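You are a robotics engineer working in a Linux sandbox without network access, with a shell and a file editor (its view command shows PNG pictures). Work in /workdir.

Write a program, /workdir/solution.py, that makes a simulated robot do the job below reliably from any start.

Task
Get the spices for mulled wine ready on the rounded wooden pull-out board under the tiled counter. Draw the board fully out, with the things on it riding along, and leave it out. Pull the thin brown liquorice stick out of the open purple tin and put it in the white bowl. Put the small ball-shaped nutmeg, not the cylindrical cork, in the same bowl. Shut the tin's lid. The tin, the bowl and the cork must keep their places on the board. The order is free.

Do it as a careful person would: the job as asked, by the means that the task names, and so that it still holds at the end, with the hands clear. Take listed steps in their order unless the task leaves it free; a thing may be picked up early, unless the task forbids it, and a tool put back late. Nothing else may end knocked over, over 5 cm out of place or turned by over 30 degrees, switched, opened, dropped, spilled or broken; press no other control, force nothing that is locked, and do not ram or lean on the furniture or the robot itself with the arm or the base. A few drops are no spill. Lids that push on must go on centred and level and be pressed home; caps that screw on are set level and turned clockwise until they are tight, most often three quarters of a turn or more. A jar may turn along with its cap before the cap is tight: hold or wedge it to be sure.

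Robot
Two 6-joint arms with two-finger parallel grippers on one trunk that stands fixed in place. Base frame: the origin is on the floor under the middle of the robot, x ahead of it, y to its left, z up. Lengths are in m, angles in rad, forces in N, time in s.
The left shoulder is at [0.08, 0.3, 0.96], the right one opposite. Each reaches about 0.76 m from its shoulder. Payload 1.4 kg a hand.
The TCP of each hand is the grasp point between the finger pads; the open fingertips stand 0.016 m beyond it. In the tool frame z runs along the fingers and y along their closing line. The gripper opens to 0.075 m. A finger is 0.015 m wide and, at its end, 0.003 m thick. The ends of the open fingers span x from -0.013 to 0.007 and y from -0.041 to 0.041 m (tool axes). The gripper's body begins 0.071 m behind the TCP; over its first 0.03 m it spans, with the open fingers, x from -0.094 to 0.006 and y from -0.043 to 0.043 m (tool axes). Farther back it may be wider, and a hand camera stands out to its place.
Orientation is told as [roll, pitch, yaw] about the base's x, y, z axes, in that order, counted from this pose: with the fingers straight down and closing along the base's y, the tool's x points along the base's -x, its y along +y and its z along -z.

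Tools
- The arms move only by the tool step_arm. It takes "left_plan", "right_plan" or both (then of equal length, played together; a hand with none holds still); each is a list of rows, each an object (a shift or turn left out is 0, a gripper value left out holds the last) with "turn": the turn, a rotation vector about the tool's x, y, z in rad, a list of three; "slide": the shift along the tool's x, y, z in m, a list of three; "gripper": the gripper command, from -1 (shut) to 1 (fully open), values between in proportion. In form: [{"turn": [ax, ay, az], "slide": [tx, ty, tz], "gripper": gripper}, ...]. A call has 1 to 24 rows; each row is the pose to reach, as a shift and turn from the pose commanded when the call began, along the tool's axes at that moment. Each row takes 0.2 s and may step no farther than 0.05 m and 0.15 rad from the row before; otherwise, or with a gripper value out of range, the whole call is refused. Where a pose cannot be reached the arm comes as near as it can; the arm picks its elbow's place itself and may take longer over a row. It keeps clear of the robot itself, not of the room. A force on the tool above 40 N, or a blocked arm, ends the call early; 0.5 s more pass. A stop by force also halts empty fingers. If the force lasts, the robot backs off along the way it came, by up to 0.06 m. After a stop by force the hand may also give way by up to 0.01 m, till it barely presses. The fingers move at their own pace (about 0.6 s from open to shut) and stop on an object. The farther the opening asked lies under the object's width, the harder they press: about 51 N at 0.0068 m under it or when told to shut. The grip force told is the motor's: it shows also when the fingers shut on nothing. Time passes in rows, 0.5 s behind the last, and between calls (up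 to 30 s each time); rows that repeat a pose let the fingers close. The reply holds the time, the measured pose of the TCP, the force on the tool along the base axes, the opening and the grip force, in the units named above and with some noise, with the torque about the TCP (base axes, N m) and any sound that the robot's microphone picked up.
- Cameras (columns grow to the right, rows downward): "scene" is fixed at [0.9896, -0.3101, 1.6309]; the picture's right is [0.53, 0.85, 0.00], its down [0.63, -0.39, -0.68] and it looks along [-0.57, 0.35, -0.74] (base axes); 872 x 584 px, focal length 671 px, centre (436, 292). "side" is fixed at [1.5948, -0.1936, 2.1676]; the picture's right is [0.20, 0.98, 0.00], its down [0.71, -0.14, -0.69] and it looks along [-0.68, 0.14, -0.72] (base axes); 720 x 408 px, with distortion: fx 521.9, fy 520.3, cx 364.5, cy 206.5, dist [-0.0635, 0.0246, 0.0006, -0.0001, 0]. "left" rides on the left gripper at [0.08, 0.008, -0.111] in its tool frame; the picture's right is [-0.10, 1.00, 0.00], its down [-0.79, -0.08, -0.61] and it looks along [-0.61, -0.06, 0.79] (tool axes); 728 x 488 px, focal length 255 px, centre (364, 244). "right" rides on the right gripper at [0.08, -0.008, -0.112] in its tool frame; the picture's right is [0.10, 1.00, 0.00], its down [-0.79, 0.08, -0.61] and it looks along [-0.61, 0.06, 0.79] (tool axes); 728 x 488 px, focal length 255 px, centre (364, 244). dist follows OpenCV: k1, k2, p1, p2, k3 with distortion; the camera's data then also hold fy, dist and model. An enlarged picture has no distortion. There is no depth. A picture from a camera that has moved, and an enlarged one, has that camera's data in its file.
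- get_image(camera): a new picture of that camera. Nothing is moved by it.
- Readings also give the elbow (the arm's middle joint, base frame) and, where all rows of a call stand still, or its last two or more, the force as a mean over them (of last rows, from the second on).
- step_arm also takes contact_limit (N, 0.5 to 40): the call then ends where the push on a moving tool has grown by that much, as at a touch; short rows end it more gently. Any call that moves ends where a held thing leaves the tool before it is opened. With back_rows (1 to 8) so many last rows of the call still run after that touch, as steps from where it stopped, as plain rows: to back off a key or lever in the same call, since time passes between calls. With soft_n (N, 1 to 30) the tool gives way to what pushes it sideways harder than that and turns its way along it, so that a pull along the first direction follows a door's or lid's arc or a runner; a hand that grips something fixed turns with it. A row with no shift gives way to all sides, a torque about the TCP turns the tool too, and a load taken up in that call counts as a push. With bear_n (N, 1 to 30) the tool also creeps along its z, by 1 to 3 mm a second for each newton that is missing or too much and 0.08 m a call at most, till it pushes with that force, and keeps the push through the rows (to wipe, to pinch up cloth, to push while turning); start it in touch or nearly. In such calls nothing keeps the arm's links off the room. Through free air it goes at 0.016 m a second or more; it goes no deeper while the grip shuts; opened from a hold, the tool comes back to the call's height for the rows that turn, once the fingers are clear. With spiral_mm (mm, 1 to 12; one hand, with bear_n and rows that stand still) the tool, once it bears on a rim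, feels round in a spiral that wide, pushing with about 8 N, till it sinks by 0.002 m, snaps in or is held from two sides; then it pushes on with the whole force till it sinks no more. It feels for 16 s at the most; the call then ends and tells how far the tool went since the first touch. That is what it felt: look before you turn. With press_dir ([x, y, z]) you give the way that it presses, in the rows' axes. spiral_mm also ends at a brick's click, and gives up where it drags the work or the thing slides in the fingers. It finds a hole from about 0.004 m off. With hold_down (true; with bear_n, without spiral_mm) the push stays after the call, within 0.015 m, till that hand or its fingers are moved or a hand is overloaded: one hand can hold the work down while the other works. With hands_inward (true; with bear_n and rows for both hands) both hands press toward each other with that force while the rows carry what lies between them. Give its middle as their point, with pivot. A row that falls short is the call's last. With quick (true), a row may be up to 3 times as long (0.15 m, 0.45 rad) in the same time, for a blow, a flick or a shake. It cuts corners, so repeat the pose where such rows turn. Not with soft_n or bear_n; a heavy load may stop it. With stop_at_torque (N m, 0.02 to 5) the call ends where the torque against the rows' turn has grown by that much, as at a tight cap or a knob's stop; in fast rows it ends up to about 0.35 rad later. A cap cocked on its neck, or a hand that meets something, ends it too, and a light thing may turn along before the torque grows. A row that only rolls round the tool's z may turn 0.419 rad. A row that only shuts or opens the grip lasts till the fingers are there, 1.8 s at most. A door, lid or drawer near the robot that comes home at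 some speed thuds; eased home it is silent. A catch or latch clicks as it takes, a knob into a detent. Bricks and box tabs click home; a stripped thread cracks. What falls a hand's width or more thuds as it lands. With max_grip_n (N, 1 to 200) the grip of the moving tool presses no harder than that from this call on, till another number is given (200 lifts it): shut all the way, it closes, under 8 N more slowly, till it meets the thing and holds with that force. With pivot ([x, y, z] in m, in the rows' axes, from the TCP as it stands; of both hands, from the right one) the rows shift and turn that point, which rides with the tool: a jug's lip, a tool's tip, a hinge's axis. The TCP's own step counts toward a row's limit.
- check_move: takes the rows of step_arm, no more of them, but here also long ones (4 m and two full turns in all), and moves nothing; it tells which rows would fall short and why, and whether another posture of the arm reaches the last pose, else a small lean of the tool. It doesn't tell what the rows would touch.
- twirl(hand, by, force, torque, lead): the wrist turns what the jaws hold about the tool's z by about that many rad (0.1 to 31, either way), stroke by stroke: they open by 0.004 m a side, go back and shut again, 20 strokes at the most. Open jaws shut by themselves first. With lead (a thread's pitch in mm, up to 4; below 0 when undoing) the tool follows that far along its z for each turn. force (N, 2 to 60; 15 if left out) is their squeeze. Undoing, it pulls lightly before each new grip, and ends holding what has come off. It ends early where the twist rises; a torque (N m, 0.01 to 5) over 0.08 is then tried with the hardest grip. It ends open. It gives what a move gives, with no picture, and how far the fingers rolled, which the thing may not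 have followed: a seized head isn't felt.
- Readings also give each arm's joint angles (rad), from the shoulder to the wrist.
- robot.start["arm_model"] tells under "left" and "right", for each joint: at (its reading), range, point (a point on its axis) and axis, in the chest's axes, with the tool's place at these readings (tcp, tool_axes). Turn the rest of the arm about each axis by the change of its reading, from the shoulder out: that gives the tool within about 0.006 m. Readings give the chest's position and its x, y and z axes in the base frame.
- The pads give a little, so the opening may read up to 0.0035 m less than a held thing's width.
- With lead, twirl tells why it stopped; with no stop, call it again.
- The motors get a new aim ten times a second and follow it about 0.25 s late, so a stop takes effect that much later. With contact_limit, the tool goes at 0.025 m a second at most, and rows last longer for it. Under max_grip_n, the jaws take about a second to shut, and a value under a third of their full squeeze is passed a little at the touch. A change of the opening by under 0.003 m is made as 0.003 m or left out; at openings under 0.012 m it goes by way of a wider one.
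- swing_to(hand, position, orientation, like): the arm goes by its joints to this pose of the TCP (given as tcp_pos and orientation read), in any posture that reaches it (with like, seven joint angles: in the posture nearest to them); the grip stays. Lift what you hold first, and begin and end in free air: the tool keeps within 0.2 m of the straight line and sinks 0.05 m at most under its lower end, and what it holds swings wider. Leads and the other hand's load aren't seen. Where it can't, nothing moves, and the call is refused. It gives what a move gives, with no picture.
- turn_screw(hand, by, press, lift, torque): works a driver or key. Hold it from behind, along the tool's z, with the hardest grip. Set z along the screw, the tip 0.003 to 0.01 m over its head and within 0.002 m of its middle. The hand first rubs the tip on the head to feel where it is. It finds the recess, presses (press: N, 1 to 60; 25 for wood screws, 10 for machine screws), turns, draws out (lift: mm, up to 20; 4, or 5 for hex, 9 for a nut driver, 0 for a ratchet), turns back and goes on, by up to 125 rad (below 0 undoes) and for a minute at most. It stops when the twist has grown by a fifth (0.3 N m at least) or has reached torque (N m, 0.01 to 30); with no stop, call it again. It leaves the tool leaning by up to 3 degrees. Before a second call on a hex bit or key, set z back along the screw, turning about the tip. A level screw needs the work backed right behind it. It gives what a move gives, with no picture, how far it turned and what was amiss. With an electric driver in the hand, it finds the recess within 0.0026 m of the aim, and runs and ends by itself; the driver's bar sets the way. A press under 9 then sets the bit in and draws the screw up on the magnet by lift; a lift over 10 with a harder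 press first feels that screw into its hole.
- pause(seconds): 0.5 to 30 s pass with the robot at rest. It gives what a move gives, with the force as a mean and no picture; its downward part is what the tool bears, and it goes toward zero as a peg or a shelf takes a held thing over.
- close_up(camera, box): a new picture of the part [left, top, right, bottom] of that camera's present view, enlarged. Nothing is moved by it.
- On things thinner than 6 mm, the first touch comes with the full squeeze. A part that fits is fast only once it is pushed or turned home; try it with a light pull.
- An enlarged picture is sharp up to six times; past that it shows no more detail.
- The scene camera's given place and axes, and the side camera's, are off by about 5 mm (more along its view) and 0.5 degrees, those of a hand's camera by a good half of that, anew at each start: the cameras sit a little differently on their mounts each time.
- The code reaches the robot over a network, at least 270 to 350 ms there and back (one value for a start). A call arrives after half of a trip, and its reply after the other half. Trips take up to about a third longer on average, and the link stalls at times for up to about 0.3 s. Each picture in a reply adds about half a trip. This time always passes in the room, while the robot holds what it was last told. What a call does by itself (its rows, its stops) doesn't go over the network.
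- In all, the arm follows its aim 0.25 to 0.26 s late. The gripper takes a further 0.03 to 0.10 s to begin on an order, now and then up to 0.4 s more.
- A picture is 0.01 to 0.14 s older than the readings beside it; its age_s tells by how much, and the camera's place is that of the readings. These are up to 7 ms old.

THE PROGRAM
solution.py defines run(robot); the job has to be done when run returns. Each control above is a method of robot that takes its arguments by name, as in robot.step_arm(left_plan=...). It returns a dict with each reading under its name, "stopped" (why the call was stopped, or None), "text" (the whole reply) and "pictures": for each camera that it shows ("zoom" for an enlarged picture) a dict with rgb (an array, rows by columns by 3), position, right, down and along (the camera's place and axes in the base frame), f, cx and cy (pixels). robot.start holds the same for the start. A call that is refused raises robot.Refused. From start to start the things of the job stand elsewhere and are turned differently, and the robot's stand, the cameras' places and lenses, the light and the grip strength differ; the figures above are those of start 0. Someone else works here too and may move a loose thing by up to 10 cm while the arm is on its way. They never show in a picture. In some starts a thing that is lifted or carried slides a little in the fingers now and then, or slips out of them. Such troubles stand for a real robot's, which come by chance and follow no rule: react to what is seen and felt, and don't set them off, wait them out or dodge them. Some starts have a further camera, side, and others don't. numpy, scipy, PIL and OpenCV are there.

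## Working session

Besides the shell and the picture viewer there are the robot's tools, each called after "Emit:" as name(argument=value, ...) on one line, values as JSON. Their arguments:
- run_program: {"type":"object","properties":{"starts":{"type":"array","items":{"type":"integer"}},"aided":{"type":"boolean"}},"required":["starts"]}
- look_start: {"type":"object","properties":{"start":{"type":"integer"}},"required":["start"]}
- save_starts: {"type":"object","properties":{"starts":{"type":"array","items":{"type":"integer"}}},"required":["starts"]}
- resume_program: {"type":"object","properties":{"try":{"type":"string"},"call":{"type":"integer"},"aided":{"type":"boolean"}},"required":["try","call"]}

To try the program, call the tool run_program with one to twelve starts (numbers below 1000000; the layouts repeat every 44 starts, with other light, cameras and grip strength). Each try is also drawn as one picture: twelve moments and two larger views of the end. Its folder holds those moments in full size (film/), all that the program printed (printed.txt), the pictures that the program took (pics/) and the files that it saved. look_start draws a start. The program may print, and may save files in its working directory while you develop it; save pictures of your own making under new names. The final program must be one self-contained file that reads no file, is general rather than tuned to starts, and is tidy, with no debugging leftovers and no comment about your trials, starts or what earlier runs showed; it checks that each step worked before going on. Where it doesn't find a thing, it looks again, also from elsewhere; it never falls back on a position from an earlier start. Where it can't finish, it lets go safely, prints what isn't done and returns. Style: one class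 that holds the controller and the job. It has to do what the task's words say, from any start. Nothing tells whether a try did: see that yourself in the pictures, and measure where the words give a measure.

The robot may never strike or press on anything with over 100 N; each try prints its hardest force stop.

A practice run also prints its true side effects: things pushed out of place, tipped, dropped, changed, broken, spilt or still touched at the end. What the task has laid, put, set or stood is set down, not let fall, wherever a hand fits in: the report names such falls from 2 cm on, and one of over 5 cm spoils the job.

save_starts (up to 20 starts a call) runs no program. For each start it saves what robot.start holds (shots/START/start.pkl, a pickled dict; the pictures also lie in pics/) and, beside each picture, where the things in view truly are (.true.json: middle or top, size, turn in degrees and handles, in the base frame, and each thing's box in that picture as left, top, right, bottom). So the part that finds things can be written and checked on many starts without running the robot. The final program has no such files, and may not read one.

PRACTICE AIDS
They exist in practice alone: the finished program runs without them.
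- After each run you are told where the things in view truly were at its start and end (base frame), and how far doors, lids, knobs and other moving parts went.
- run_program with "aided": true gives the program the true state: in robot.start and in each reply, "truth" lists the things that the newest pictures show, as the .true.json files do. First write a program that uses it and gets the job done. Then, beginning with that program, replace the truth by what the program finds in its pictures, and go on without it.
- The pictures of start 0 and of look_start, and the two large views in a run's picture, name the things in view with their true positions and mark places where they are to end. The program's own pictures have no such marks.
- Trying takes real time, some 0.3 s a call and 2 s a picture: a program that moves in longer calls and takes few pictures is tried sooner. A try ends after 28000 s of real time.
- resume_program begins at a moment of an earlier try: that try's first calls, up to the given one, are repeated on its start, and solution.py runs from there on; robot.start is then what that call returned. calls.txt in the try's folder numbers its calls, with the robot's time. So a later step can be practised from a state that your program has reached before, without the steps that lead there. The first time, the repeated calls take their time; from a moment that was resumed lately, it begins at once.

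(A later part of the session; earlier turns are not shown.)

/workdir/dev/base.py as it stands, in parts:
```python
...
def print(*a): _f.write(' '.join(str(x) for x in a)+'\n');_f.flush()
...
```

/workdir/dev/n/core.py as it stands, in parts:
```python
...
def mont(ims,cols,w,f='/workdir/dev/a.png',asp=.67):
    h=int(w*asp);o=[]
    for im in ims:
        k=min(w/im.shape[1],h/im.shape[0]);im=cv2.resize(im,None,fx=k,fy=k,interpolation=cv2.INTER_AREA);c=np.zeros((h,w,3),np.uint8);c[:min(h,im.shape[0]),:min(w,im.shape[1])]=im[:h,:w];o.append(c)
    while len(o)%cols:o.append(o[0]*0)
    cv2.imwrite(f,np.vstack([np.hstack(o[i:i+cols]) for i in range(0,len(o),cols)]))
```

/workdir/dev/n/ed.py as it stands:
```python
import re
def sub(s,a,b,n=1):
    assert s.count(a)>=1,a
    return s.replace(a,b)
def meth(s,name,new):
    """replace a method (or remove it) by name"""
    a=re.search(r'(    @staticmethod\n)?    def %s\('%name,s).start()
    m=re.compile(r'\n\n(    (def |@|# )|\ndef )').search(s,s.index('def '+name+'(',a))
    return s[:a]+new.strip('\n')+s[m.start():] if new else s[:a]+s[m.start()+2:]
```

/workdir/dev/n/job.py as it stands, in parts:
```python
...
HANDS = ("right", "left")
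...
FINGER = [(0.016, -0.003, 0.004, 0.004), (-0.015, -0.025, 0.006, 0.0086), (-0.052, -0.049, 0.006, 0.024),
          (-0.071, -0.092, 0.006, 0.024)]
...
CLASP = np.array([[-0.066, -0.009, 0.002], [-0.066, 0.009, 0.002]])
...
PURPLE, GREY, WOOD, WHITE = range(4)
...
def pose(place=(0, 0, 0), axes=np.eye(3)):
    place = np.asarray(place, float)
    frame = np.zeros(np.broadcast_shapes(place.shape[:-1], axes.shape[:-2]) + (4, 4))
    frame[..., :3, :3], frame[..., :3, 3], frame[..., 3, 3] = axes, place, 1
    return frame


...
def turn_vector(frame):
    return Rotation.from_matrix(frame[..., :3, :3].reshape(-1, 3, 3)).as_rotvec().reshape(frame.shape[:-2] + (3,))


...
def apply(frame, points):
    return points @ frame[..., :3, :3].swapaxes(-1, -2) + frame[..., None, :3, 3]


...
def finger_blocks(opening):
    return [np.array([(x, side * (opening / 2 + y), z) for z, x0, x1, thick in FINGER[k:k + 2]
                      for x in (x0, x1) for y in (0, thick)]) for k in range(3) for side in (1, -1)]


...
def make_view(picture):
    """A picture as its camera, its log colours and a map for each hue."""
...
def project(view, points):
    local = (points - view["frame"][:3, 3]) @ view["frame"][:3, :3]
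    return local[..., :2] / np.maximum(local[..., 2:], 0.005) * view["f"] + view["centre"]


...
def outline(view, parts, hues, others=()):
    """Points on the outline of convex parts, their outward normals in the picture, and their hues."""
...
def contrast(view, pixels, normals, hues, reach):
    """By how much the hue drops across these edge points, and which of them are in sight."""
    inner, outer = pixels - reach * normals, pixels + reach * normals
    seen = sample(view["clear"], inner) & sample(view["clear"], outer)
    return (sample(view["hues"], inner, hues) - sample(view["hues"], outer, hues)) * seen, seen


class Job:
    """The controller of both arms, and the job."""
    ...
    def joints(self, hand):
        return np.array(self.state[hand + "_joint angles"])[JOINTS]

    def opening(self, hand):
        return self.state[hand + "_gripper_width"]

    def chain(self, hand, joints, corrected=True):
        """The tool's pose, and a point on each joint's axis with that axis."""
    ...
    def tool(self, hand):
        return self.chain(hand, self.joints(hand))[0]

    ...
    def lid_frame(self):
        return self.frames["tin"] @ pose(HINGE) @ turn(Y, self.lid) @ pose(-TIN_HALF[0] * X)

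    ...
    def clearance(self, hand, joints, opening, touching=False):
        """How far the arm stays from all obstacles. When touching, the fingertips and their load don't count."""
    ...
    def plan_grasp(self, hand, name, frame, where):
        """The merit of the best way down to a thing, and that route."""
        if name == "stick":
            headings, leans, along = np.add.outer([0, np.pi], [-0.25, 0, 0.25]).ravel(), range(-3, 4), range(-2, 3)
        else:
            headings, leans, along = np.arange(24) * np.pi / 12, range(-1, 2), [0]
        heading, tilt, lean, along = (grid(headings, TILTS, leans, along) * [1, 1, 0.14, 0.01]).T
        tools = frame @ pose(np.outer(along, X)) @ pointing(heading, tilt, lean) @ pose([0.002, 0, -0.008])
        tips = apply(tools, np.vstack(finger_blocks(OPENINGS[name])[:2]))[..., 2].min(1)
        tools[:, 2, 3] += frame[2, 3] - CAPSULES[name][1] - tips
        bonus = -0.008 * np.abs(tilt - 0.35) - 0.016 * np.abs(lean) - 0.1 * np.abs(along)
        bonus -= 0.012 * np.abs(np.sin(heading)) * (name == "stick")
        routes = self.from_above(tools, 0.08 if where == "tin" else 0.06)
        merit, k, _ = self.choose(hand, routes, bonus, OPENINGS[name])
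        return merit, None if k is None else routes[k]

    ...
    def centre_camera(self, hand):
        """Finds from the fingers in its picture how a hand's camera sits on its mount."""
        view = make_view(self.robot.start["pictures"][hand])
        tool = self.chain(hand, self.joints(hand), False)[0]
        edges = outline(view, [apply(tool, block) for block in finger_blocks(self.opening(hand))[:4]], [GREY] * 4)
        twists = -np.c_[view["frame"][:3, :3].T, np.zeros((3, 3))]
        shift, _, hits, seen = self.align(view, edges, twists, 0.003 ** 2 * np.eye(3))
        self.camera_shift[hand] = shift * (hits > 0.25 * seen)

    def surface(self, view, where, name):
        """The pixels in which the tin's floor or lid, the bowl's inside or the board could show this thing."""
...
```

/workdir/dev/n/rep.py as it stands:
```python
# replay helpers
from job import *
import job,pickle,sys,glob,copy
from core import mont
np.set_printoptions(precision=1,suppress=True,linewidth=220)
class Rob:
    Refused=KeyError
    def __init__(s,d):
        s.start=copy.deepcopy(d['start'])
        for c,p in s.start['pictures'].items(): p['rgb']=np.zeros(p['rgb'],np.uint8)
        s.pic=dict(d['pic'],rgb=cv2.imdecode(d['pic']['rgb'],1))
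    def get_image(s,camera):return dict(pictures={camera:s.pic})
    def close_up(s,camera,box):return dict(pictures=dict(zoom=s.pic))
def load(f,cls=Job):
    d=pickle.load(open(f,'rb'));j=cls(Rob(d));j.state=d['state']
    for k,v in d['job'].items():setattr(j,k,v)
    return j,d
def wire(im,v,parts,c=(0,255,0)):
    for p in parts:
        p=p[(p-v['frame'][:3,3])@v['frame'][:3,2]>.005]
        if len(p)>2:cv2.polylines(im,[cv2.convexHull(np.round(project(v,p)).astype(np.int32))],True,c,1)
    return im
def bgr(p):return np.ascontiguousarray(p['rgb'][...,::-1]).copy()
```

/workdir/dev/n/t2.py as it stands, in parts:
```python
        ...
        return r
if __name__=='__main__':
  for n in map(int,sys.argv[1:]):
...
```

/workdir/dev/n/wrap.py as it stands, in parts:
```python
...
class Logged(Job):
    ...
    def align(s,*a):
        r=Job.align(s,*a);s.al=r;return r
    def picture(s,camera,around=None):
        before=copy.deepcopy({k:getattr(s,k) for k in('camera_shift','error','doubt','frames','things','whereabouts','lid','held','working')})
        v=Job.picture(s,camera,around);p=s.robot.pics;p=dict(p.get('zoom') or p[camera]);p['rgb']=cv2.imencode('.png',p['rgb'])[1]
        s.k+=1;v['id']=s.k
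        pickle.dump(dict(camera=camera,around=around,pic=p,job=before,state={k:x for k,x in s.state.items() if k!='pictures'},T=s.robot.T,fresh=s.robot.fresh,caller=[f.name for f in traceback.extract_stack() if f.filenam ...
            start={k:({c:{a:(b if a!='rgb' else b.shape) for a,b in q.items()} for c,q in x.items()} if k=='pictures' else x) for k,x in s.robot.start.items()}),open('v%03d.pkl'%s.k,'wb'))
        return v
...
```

```bash
cd /workdir/dev/n; export OMP_NUM_THREADS=1 OPENBLAS_NUM_THREADS=1; cat > cc3.py <<'E'
from rep import *
for r in sys.argv[1:]:
  for f in sorted(glob.glob('/workdir/runs/%s/v*.pkl'%r))[:30]:
    j,d=load(f);h=d['camera']
    if h not in HANDS:continue
    p=d['pic'];cam=pose(p['position'],np.stack([p[k] for k in('right','down','along')],1));tool=j.chain(h,j.joints(h),False)[0];c=inv(tool)@cam
    rep=pose(j.state[h+'_tcp_pos'],Rotation.from_euler('xyz',j.state[h+'_orientation']).as_matrix()@np.diag([-1,1,-1]));c2=inv(rep)@cam
    print(r,f[-8:-4],h,c[:3,3]*1e3,np.degrees(turn_vector(c)),'rep',c2[:3,3]*1e3,np.degrees(turn_vector(c2)),'age',p.get('age_s'))
E
python3 cc3.py 029_start53 029_start45
```

```text
029_start53 v004 right [  79.2   -8.5 -110.6] [-30.6 -27.7  81.1] rep [  79.1   -8.  -111.1] [-30.7 -27.8  81.1] age 0.039
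029_start53 v005 right [  80.1   -8.6 -111.2] [-30.4 -27.7  81.2] rep [  79.2   -8.6 -111.6] [-30.6 -27.7  81.1] age 0.051
029_start53 v008 left [  81.7    7.4 -112.4] [-28.4 -31.4  91.8] rep [  81.4    7.3 -112. ] [-28.5 -31.4  91.7] age 0.043
029_start53 v009 left [  81.3    8.7 -112. ] [-28.4 -31.3  91.8] rep [  81.2    8.7 -112. ] [-28.4 -31.3  91.8] age 0.035
029_start53 v010 left [  81.8    7.1 -111.7] [-28.3 -31.3  91.7] rep [  81.5    7.  -111.6] [-28.4 -31.4  91.8] age 0.051
029_start53 v012 left [  81.5    7.4 -111.4] [-28.4 -31.4  91.8] rep [  81.6    7.2 -111.3] [-28.5 -31.4  91.8] age 0.044
029_start53 v013 left [  81.7    7.5 -111.5] [-28.4 -31.3  91.9] rep [  81.8    7.6 -111.5] [-28.4 -31.5  91.8] age 0.028
029_start53 v015 right [  79.2   -7.8 -111.8] [-30.8 -27.7  81. ] rep [  79.5   -7.6 -112. ] [-30.7 -27.7  81.1] age 0.04
029_start53 v018 right [  79.6   -8.4 -111.2] [-30.6 -27.7  81.1] rep [  79.6   -8.4 -111.4] [-30.6 -27.7  81.1] age 0.037
029_start53 v019 right [  79.2   -8.  -111.7] [-30.7 -27.8  81.1] rep [  79.6   -7.9 -111.8] [-30.6 -27.8  81.2] age 0.022
029_start53 v021 right [  79.4   -8.4 -111.7] [-30.5 -27.8  81.2] rep [  79.3   -8.  -111.6] [-30.5 -27.7  81.2] age 0.044
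029_start53 v022 right [  79.5   -8.4 -111.6] [-30.6 -27.6  81.2] rep [  79.3   -8.  -111.9] [-30.6 -27.7  81.1] age 0.051
029_start53 v023 right [  79.5   -8.4 -111.6] [-30.6 -27.7  81.2] rep [  79.3   -8.  -111.9] [-30.6 -27.7  81.1] age 0.029
029_start53 v025 left [  81.3    7.9 -112.6] [-28.6 -31.3  91.9] rep [  81.3    7.8 -112.3] [-28.5 -31.3  91.8] age 0.025
029_start53 v026 left [  81.2    7.  -111.5] [-28.5 -31.4  91.9] rep [  81.3    7.2 -111.4] [-28.6 -31.4  91.8] age 0.05
029_start53 v028 left [  81.6    7.7 -111.9] [-28.4 -31.4  91.8] rep [  81.7    7.3 -112.1] [-28.4 -31.4  91.8] age 0.054
029_start53 v029 left [  81.6    7.1 -112. ] [-28.4 -31.3  91.9] rep [  81.5    7.3 -112. ] [-28.3 -31.2  91.7] age 0.048
029_start53 v030 right [  79.4   -8.2 -111.4] [-30.6 -27.7  81.1] rep [  79.3   -7.8 -111.6] [-30.7 -27.7  81.1] age 0.043
029_start45 v005 right [  78.9   -7.2 -111.7] [-30.7 -27.7  81.2] rep [  79.4   -7.4 -111.2] [-30.6 -27.7  81.2] age 0.025
029_start45 v006 right [  79.3   -8.  -111.6] [-30.6 -27.8  81.2] rep [  79.6   -8.  -111.1] [-30.6 -27.8  81.2] age 0.034
029_start45 v009 left [  80.9    6.  -112. ] [-28.3 -31.5  91.9] rep [  81.3    5.8 -112.1] [-28.4 -31.4  91.9] age 0.042
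029_start45 v010 left [  81.1    7.2 -112.2] [-28.5 -31.3  91.7] rep [  81.5    7.  -112.4] [-28.4 -31.3  91.8] age 0.025
029_start45 v011 left [  81.1    6.1 -111.5] [-28.4 -31.3  91.8] rep [  81.1    5.8 -111.7] [-28.5 -31.3  91.9] age 0.027
029_start45 v013 left [  80.2    6.  -111.3] [-28.4 -31.3  91.6] rep [  79.7    6.1 -110.9] [-28.3 -31.3  91.7] age 0.028
029_start45 v014 left [  79.8    6.1 -110.7] [-28.3 -31.3  91.7] rep [  79.5    5.9 -110.9] [-28.4 -31.3  91.7] age 0.02
029_start45 v016 right [  79.2   -6.7 -111.6] [-30.7 -27.7  81.2] rep [  79.2   -7.4 -111.6] [-30.7 -27.7  81.2] age 0.039
029_start45 v019 right [  79.5   -6.5 -111.6] [-30.6 -27.6  81.2] rep [  79.4   -7.  -111.5] [-30.6 -27.6  81.2] age 0.037
029_start45 v020 right [  79.8   -7.1 -111.8] [-30.4 -27.7  81.2] rep [  79.7   -7.2 -112.1] [-30.5 -27.7  81.1] age 0.027
029_start45 v022 right [  79.4   -7.3 -111.9] [-30.6 -27.7  81.2] rep [  79.8   -7.  -111.6] [-30.5 -27.6  81.2] age 0.015
029_start45 v023 right [  79.8   -7.1 -111.4] [-30.6 -27.6  81.2] rep [  79.4   -7.1 -111.6] [-30.6 -27.6  81.1] age 0.028
029_start45 v024 right [  79.6   -7.1 -111.4] [-30.6 -27.7  81.2] rep [  79.3   -7.1 -111.6] [-30.6 -27.6  81.1] age 0.022
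029_start45 v026 right [  79.4   -7.6 -111.4] [-30.6 -27.7  81.1] rep [  79.2   -7.4 -111.5] [-30.7 -27.6  81.1] age 0.016
029_start45 v027 right [  78.8   -7.6 -111.5] [-30.7 -27.6  81. ] rep [  78.7   -7.8 -111.6] [-30.6 -27.6  81. ] age 0.045
029_start45 v029 right [  78.7   -8.6 -111.8] [-30.6 -27.9  81.1] rep [  78.9   -8.8 -112.2] [-30.6 -27.9  81. ] age 0.02
029_start45 v030 right [  78.9   -7.2 -111.6] [-30.7 -27.6  81.2] rep [  79.2   -8.2 -111.8] [-30.7 -27.7  81.1] age 0.032
```

```bash
cd /workdir/dev/n; export OMP_NUM_THREADS=1 OPENBLAS_NUM_THREADS=1; cat > cc4.py <<'E'
from rep import *
import json
class R:
    Refused=KeyError
    def __init__(s,r):
        s.start=pickle.load(open('/workdir/runs/%s/v002.pkl'%r,'rb'))['start']
        for h in HANDS:s.start['pictures'][h]['rgb']=cv2.imread('/workdir/runs/%s/pics/000_%s.png'%(r,h))[...,::-1]
rows=pickle.load(open('cs.pkl','rb'));D=[];seen=set()
for h,res,r,old,_ in rows:
    j=Job(R(r));v=make_view(j.robot.start['pictures'][h]);tool=j.chain(h,j.joints(h),False)[0]
    v['frame']=inv(tool)@v['frame'];v['rgb']=j.robot.start['pictures'][h]['rgb'];del v['logs'];v['hues']=v['hues'][:2].copy()
    D.append(dict(h=h,r=r,v=v,op=j.opening(h),res0=res+(0.86*old[1]-0.51*old[2])))
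def fit(d,edges,spread=.003):
    j.random=np.random.default_rng(0);v=d['v'];tw=-np.c_[v['frame'][:3,:3].T,np.zeros((3,3))]
    return j.align(v,edges,tw,spread**2*np.eye(3))
def report(name,S):
    S=np.array(S)*1e3;res=np.array([d['res0'] for d in D])-(0.86*S[:,1]-0.51*S[:,2])
    print(name,'shift mean',S.mean(0),'sd',S.std(0),'max',np.abs(S).max(0),'| res mean %.1f sd %.2f min %.1f max %.1f'%(res.mean(),res.std(),res.min(),res.max()),flush=True);return res
if __name__=='__main__':
  report('none',np.zeros((len(D),3)))
  for zmin in(-.05,-.04):
    S=[];H=[]
    for d in D:
        e=outline(d['v'],finger_blocks(d['op'])[:4],[GREY]*4);k=e[0][:,2]>zmin;e=[c[k] for c in e]
        s,_,hits,seen=fit(d,e);S.append(s);H.append(hits/seen)
    res=report(zmin,S);print(np.sort(H).round(2))
    S=np.array(S)*1e3;A=np.c_[S,np.ones(len(S))];r0=np.array([d['res0'] for d in D]);c=np.linalg.lstsq(A,r0,rcond=None)[0];print(c,(r0-A@c).std())
E
python3 cc4.py
```

```text
none shift mean [0. 0. 0.] sd [0. 0. 0.] max [0. 0. 0.] | res mean -0.4 sd 2.45 min -5.1 max 5.0
-0.05 shift mean [-0.1  0.8 -0. ] sd [1.9 2.1 1.7] max [4.7 6.3 3.6] | res mean -1.1 sd 2.15 min -5.5 max 4.4
[0.2 0.2 0.3 0.3 0.3 0.3 0.4 0.4 0.5 0.5 0.5 0.5 0.5 0.5 0.5 0.5 0.5 0.5 0.5 0.5 0.5 0.5 0.5 0.5 0.6 0.6 0.6 0.6 0.6 0.6 0.6 0.6 0.6 0.6 0.6 0.6 0.6 0.6 0.6 0.6 0.6 0.6 0.6 0.6 0.6 0.6 0.6 0.6 0.7 0.7 0.7 0.7 0.7 0.7
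 0.7 0.7 0.7 0.7 0.7 0.7 0.7 0.7 0.7 0.7 0.8 0.8 0.8 0.8 0.8 0.8 0.8 0.8 0.8 0.8 0.8 0.8 0.9]
[ 0.   0.8 -1.1 -1. ] 1.8399259516695168
-0.04 shift mean [-0.1  0.6 -0.1] sd [1.9 2.1 1.7] max [4.7 6.3 4.4] | res mean -1.0 sd 2.17 min -5.4 max 4.4
[0.3 0.3 0.3 0.3 0.4 0.4 0.4 0.4 0.5 0.5 0.5 0.5 0.5 0.5 0.5 0.5 0.5 0.6 0.6 0.6 0.6 0.6 0.6 0.6 0.6 0.6 0.6 0.6 0.6 0.6 0.6 0.6 0.6 0.6 0.6 0.6 0.7 0.7 0.7 0.7 0.7 0.7 0.7 0.7 0.7 0.7 0.7 0.7 0.7 0.7 0.7 0.7 0.7 0.7
 0.7 0.7 0.7 0.8 0.8 0.8 0.8 0.8 0.8 0.8 0.8 0.8 0.8 0.8 0.8 0.8 0.8 0.9 0.9 0.9 0.9 0.9 0.9]
[-0.   0.7 -1.  -0.9] 1.8940415744377523
```

```bash
cd /workdir/dev/n; export OMP_NUM_THREADS=1 OPENBLAS_NUM_THREADS=1; cat > cc5.py <<'E'
from cc4 import *
def edges(d,zmin=-.05):
    e=outline(d['v'],finger_blocks(d['op'])[:4],[GREY]*4);k=e[0][:,2]>zmin;return [c[k] for c in e]
def fit2(d,e,sp):
    j.random=np.random.default_rng(0);v=d['v'];tw=-np.c_[v['frame'][:3,:3].T,np.zeros((3,3))]
    return j.align(v,e,tw,np.diag(sp)**2)
P=[]
S=[]
for d in D:
    e=edges(d);s=fit2(d,e,(.003,.003,.005))[0];S.append(s);v=dict(d['v'],frame=d['v']['frame']@pose(s))
    off=np.arange(-7,7.1,.5);at=project(v,e[0]);dr=contrast(v,at+off[:,None,None]*e[1],e[1],e[2],1.5)[0]
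    pk=off[dr.argmax(0)];ok=dr.max(0)>.15;dep=((e[0]-v['frame'][:3,3])@v['frame'][:3,2])
    P.append(np.c_[e[0][:,2],np.abs(e[0][:,1])-d['op']/2,pk*dep/v['f']*1e3,np.sign(e[0][:,1]),np.full(len(pk),d['h']=='left')][ok])
report('wide',S);P=np.vstack(P)
for nm,m in(('inner',P[:,1]<1e-4),('outer',P[:,1]>=1e-4)):
    for z in np.arange(.016,-.05,-.005):
        k=m&(P[:,0]<=z+1e-6)&(P[:,0]>z-.005)
        print(nm,'%.3f'%z,k.sum(),[ '%.1f'%np.median(P[k&(P[:,3]==s)&(P[:,4]==l),2]) if (k&(P[:,3]==s)&(P[:,4]==l)).any() else '-' for l in(0,1) for s in(-1,1)])
E
python3 cc5.py
```

```text
wide shift mean [-0.1  0.8 -0.4] sd [1.9 1.8 2.9] max [4.7 4.7 5.8] | res mean -1.3 sd 1.79 min -5.8 max 3.2
inner 0.016 586 ['-1.5', '-0.3', '-0.6', '-0.9']
inner 0.011 189 ['-0.6', '0.6', '0.0', '0.0']
inner 0.006 190 ['-0.8', '0.6', '0.3', '0.0']
inner 0.001 209 ['-0.6', '0.9', '0.3', '-0.1']
inner -0.004 228 ['-0.5', '0.9', '0.0', '-0.3']
inner -0.009 91 ['-0.3', '0.9', '0.0', '-0.3']
inner -0.014 153 ['-0.3', '0.6', '-0.3', '-0.3']
inner -0.019 330 ['-0.3', '0.8', '-0.3', '0.0']
inner -0.024 249 ['0.0', '0.6', '-0.3', '0.0']
inner -0.029 247 ['0.0', '0.6', '-0.3', '0.0']
inner -0.034 116 ['0.3', '0.6', '0.0', '-0.8']
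inner -0.039 95 ['1.5', '0.3', '0.0', '-1.0']
inner -0.044 100 ['-', '-0.2', '1.3', '-']
inner -0.049 5 ['-', '-0.5', '-', '-']
outer 0.016 343 ['-0.3', '0.3', '0.6', '0.3']
outer 0.011 143 ['-0.3', '0.3', '0.4', '0.0']
outer 0.006 167 ['-0.3', '0.3', '0.3', '-0.3']
outer 0.001 154 ['-0.5', '0.3', '0.0', '-0.3']
outer -0.004 153 ['-0.5', '0.0', '0.0', '-0.3']
outer -0.009 125 ['-0.5', '0.0', '0.0', '-0.2']
outer -0.014 163 ['-0.2', '0.0', '0.0', '0.0']
outer -0.019 362 ['-0.2', '0.0', '0.0', '0.0']
outer -0.024 349 ['-0.2', '0.0', '0.0', '0.0']
outer -0.029 308 ['0.0', '0.0', '0.0', '0.0']
outer -0.034 280 ['0.0', '0.0', '0.0', '0.0']
outer -0.039 239 ['0.0', '0.0', '0.0', '0.0']
outer -0.044 275 ['0.0', '0.0', '0.0', '0.0']
outer -0.049 57 ['-0.2', '-0.3', '0.0', '-0.2']
```

```bash
cd /workdir/dev/n; export OMP_NUM_THREADS=1 OPENBLAS_NUM_THREADS=1; cat > hv.py <<'E'
from rep import *
import json
ims=[]
for r in sorted(sum((glob.glob('/workdir/runs/'+p) for p in sys.argv[1:]),[])):
  for f in sorted(glob.glob(r+'/v*.pkl'))[:40]:
    d=pickle.load(open(f,'rb'))
    if not(d['camera'] in HANDS and d['job']['held'] and d['job']['held'][0]=='nutmeg'):continue
    j,d=load(f);h=d['camera'];j.robot.start['pictures'][h]['rgb']=np.ascontiguousarray(cv2.imread(r+'/pics/000_%s.png'%h)[...,::-1]);old=j.camera_shift[h]
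    v=j.picture(h);t=j.tool(h);im=cv2.resize(bgr(j.robot.pic),None,fx=3,fy=3,interpolation=cv2.INTER_CUBIC);im=(255*(im/255.)**.7).astype(np.uint8)
    c=(t@j.held[1])[:3,3];q=project(v,c[None])[0]*3+1;rad=.0105*v['f']/norm(c-v['frame'][:3,3])*3
    cv2.circle(im,tuple(int(x) for x in q),int(rad),(0,255,0),1);x,y=[int(a) for a in q];im=im[y-110:y+110,x-110:x+110].copy()
    cv2.putText(im,r.split('/')[-1]+' %.0f'%(old[2]*1e3),(2,14),0,.5,(0,255,255),1);ims.append(im)
mont(ims,6,220,asp=1)
E
python3 hv.py '029_*' '030_*'
```

```text
(no output)
```

View /workdir/dev/a.png

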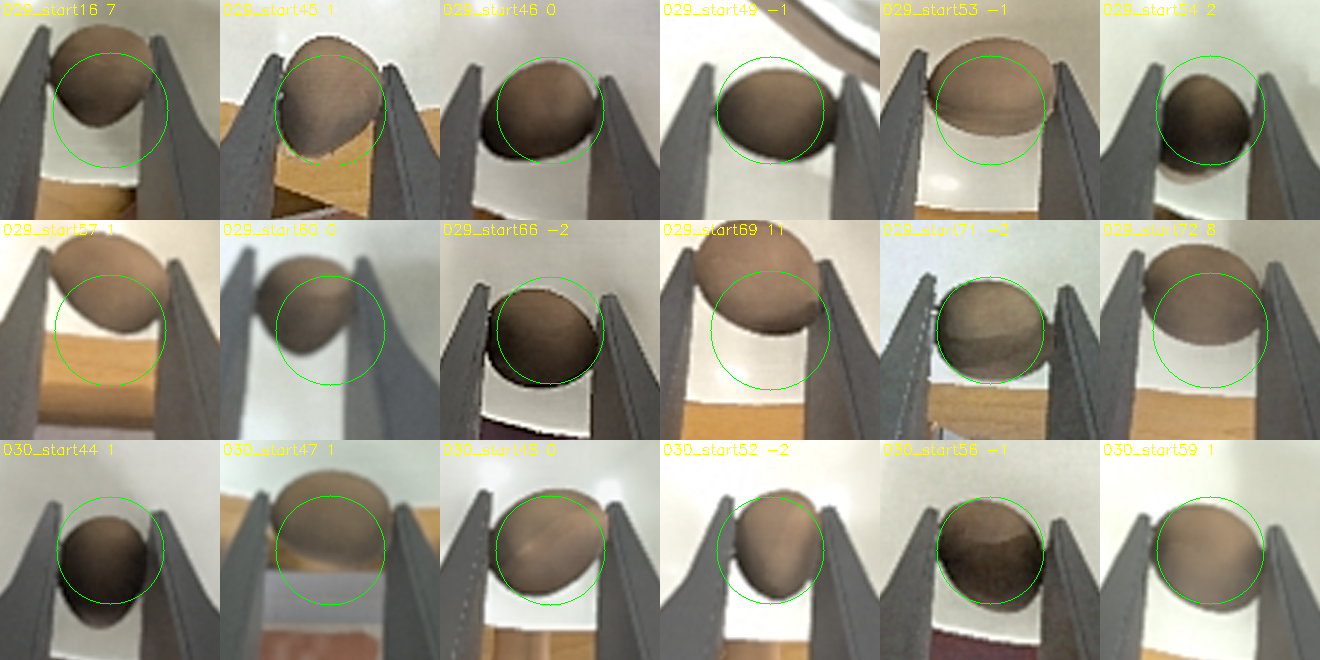

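```bash
cd /workdir/dev/n; export OMP_NUM_THREADS=1 OPENBLAS_NUM_THREADS=1; python3 - <<'E'
from ed import *
s=open('job.py').read()
s=sub(s,'''        edges = outline(view, [apply(tool, block) for block in finger_blocks(self.opening(hand))[:4]], [GREY] * 4)
        twists = -np.c_[view["frame"][:3, :3].T, np.zeros((3, 3))]
        shift, _, hits, seen = self.align(view, edges, twists, 0.003 ** 2 * np.eye(3))
        self.camera_shift[hand] = shift * (hits > 0.25 * seen)
''','''        edges = outline(view, [apply(tool, block) for block in finger_blocks(self.opening(hand))[:4]], [GREY] * 4)
        sides = apply(inv(tool), edges[0])[:, 2] > FINGER[2][0] + 0.002
        twists, spread = -np.c_[view["frame"][:3, :3].T, np.zeros((3, 3))], np.diag([0.003, 0.003, 0.005]) ** 2
        shift, _, hits, seen = self.align(view, [column[sides] for column in edges], twists, spread)
        self.camera_shift[hand] = shift * (hits > 0.2 * seen)
''')
s=sub(s,'pose([0.002, 0, -0.008])','pose([0.004, 0, -0.008])')
open('job.py','w').write(s)
E
cat > pp.py <<'E'
from rep import *
r,k=sys.argv[1:3]
d=pickle.load(open('/workdir/runs/%s/path%03d.pkl'%(r,int(k)),'rb'));j,_=load('/workdir/runs/%s/v002.pkl'%r)
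for a,b in d['job'].items():setattr(j,a,b)
h=d['hand'];P=np.vstack([d['q0'],d['path']]);g=j.clearance(h,P,d['opening']);T=j.chain(h,P)[0]
np.set_printoptions(precision=2)
L=inv(j.frames['tin'])@T
for q,gg,t in zip(P,g,L):print(q,'%.0f'%(gg*1e3),(t[:3,3]*1e3).round(),t[:3,2].round(2))
print(apply(inv(j.frames['tin'])@j.lid_frame(),np.array([[-.055,0,0],*CLASP]))*1e3)
E
python3 pp.py 030_start55 92; sed -n 86,101p /workdir/runs/030_start55/calls.txt
```

```text
[0.63 0.7  0.9  1.17 1.58 0.04] 50 [ 23.   0. 166.] [-0.27  0.06 -0.96]
[0.64 0.68 0.95 1.16 1.56 0.07] 44 [ 28.  -9. 163.] [-0.26  0.04 -0.97]
[0.65 0.66 0.99 1.13 1.54 0.1 ] 43 [ 28. -16. 164.] [-0.28  0.02 -0.96]
[0.65 0.63 1.02 1.09 1.53 0.12] 47 [ 23. -21. 170.] [-0.32  0.01 -0.95]
[0.66 0.6  1.03 1.03 1.51 0.14] 51 [ 14. -25. 180.] [-0.38  0.01 -0.92]
[0.66 0.57 1.05 0.97 1.5  0.15] 63 [  1. -27. 195.] [-0.46  0.   -0.89]
[0.66 0.53 1.05 0.9  1.48 0.16] 67 [-13. -28. 215.] [-0.55 -0.   -0.84]
[0.66 0.5  1.06 0.82 1.47 0.16] 64 [-28. -27. 240.] [-0.64 -0.   -0.77]
[0.65 0.46 1.06 0.73 1.45 0.16] 58 [-41. -26. 269.] [-0.73 -0.   -0.69]
[0.65 0.42 1.06 0.64 1.44 0.16] 75 [-53. -25. 302.] [-0.81  0.   -0.59]
[0.65 0.38 1.07 0.54 1.43 0.15] 102 [-61. -23. 336.] [-0.87  0.   -0.48]
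[0.64 0.34 1.08 0.45 1.41 0.14] 127 [-65. -20. 372.] [-0.93  0.   -0.37]
[0.63 0.3  1.1  0.36 1.4  0.12] 154 [-66. -18. 407.] [-0.97  0.01 -0.26]
[0.62 0.25 1.12 0.26 1.39 0.11] 175 [-62. -15. 439.] [-0.99  0.01 -0.15]
[0.61 0.21 1.16 0.18 1.38 0.09] 191 [-56. -12. 465.] [-1.    0.01 -0.06]
[0.6  0.16 1.21 0.09 1.37 0.07] 201 [-48.  -8. 486.] [-1.    0.01  0.02]
[0.59 0.12 1.27 0.02 1.36 0.05] 205 [-39.  -5. 497.] [-1.    0.01  0.08]
[ 0.58  0.07  1.35 -0.05  1.35  0.02] 202 [-30.  -1. 499.] [-0.99  0.01  0.11]
[ 0.57  0.02  1.44 -0.1   1.34 -0.  ] 192 [-21.   4. 490.] [-0.99  0.01  0.11]
[ 0.55 -0.02  1.56 -0.15  1.33 -0.03] 173 [-13.   9. 467.] [-1.    0.02  0.09]
[ 0.54 -0.07  1.7  -0.18  1.32 -0.06] 142 [ -3.  14. 429.] [-1.    0.03  0.03]
[ 0.52 -0.11  1.86 -0.19  1.31 -0.09] 97 [ 12.  18. 376.] [-1.    0.03 -0.07]
[ 0.5  -0.16  2.05 -0.19  1.3  -0.12] 61 [ 36.  19. 307.] [-0.98  0.04 -0.2 ]
[ 0.48 -0.21  2.26 -0.17  1.29 -0.15] 40 [ 75.  14. 223.] [-0.93  0.03 -0.38]
[ 0.46 -0.25  2.5  -0.13  1.28 -0.18] 40 [139.   0. 130.] [-0.82 -0.   -0.57]
[[ 93.62  -0.   169.37]
 [ 99.26  -9.   179.02]
 [ 99.26   9.   179.02]]
86 143.3 s step_arm
87 143.6 s get_image
88 145.2 s step_arm
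89 149.2 s step_arm
90 151.6 s step_arm
91 154.1 s step_arm
92 156.3 s step_arm
93 158.2 s step_arm
94 159.8 s step_arm
95 161.3 s step_arm
96 163.7 s step_arm
97 166.4 s step_arm
98 168.8 s step_arm
99 171.7 s step_arm
100 173.7 s step_arm
101 177.3 s step_arm
```

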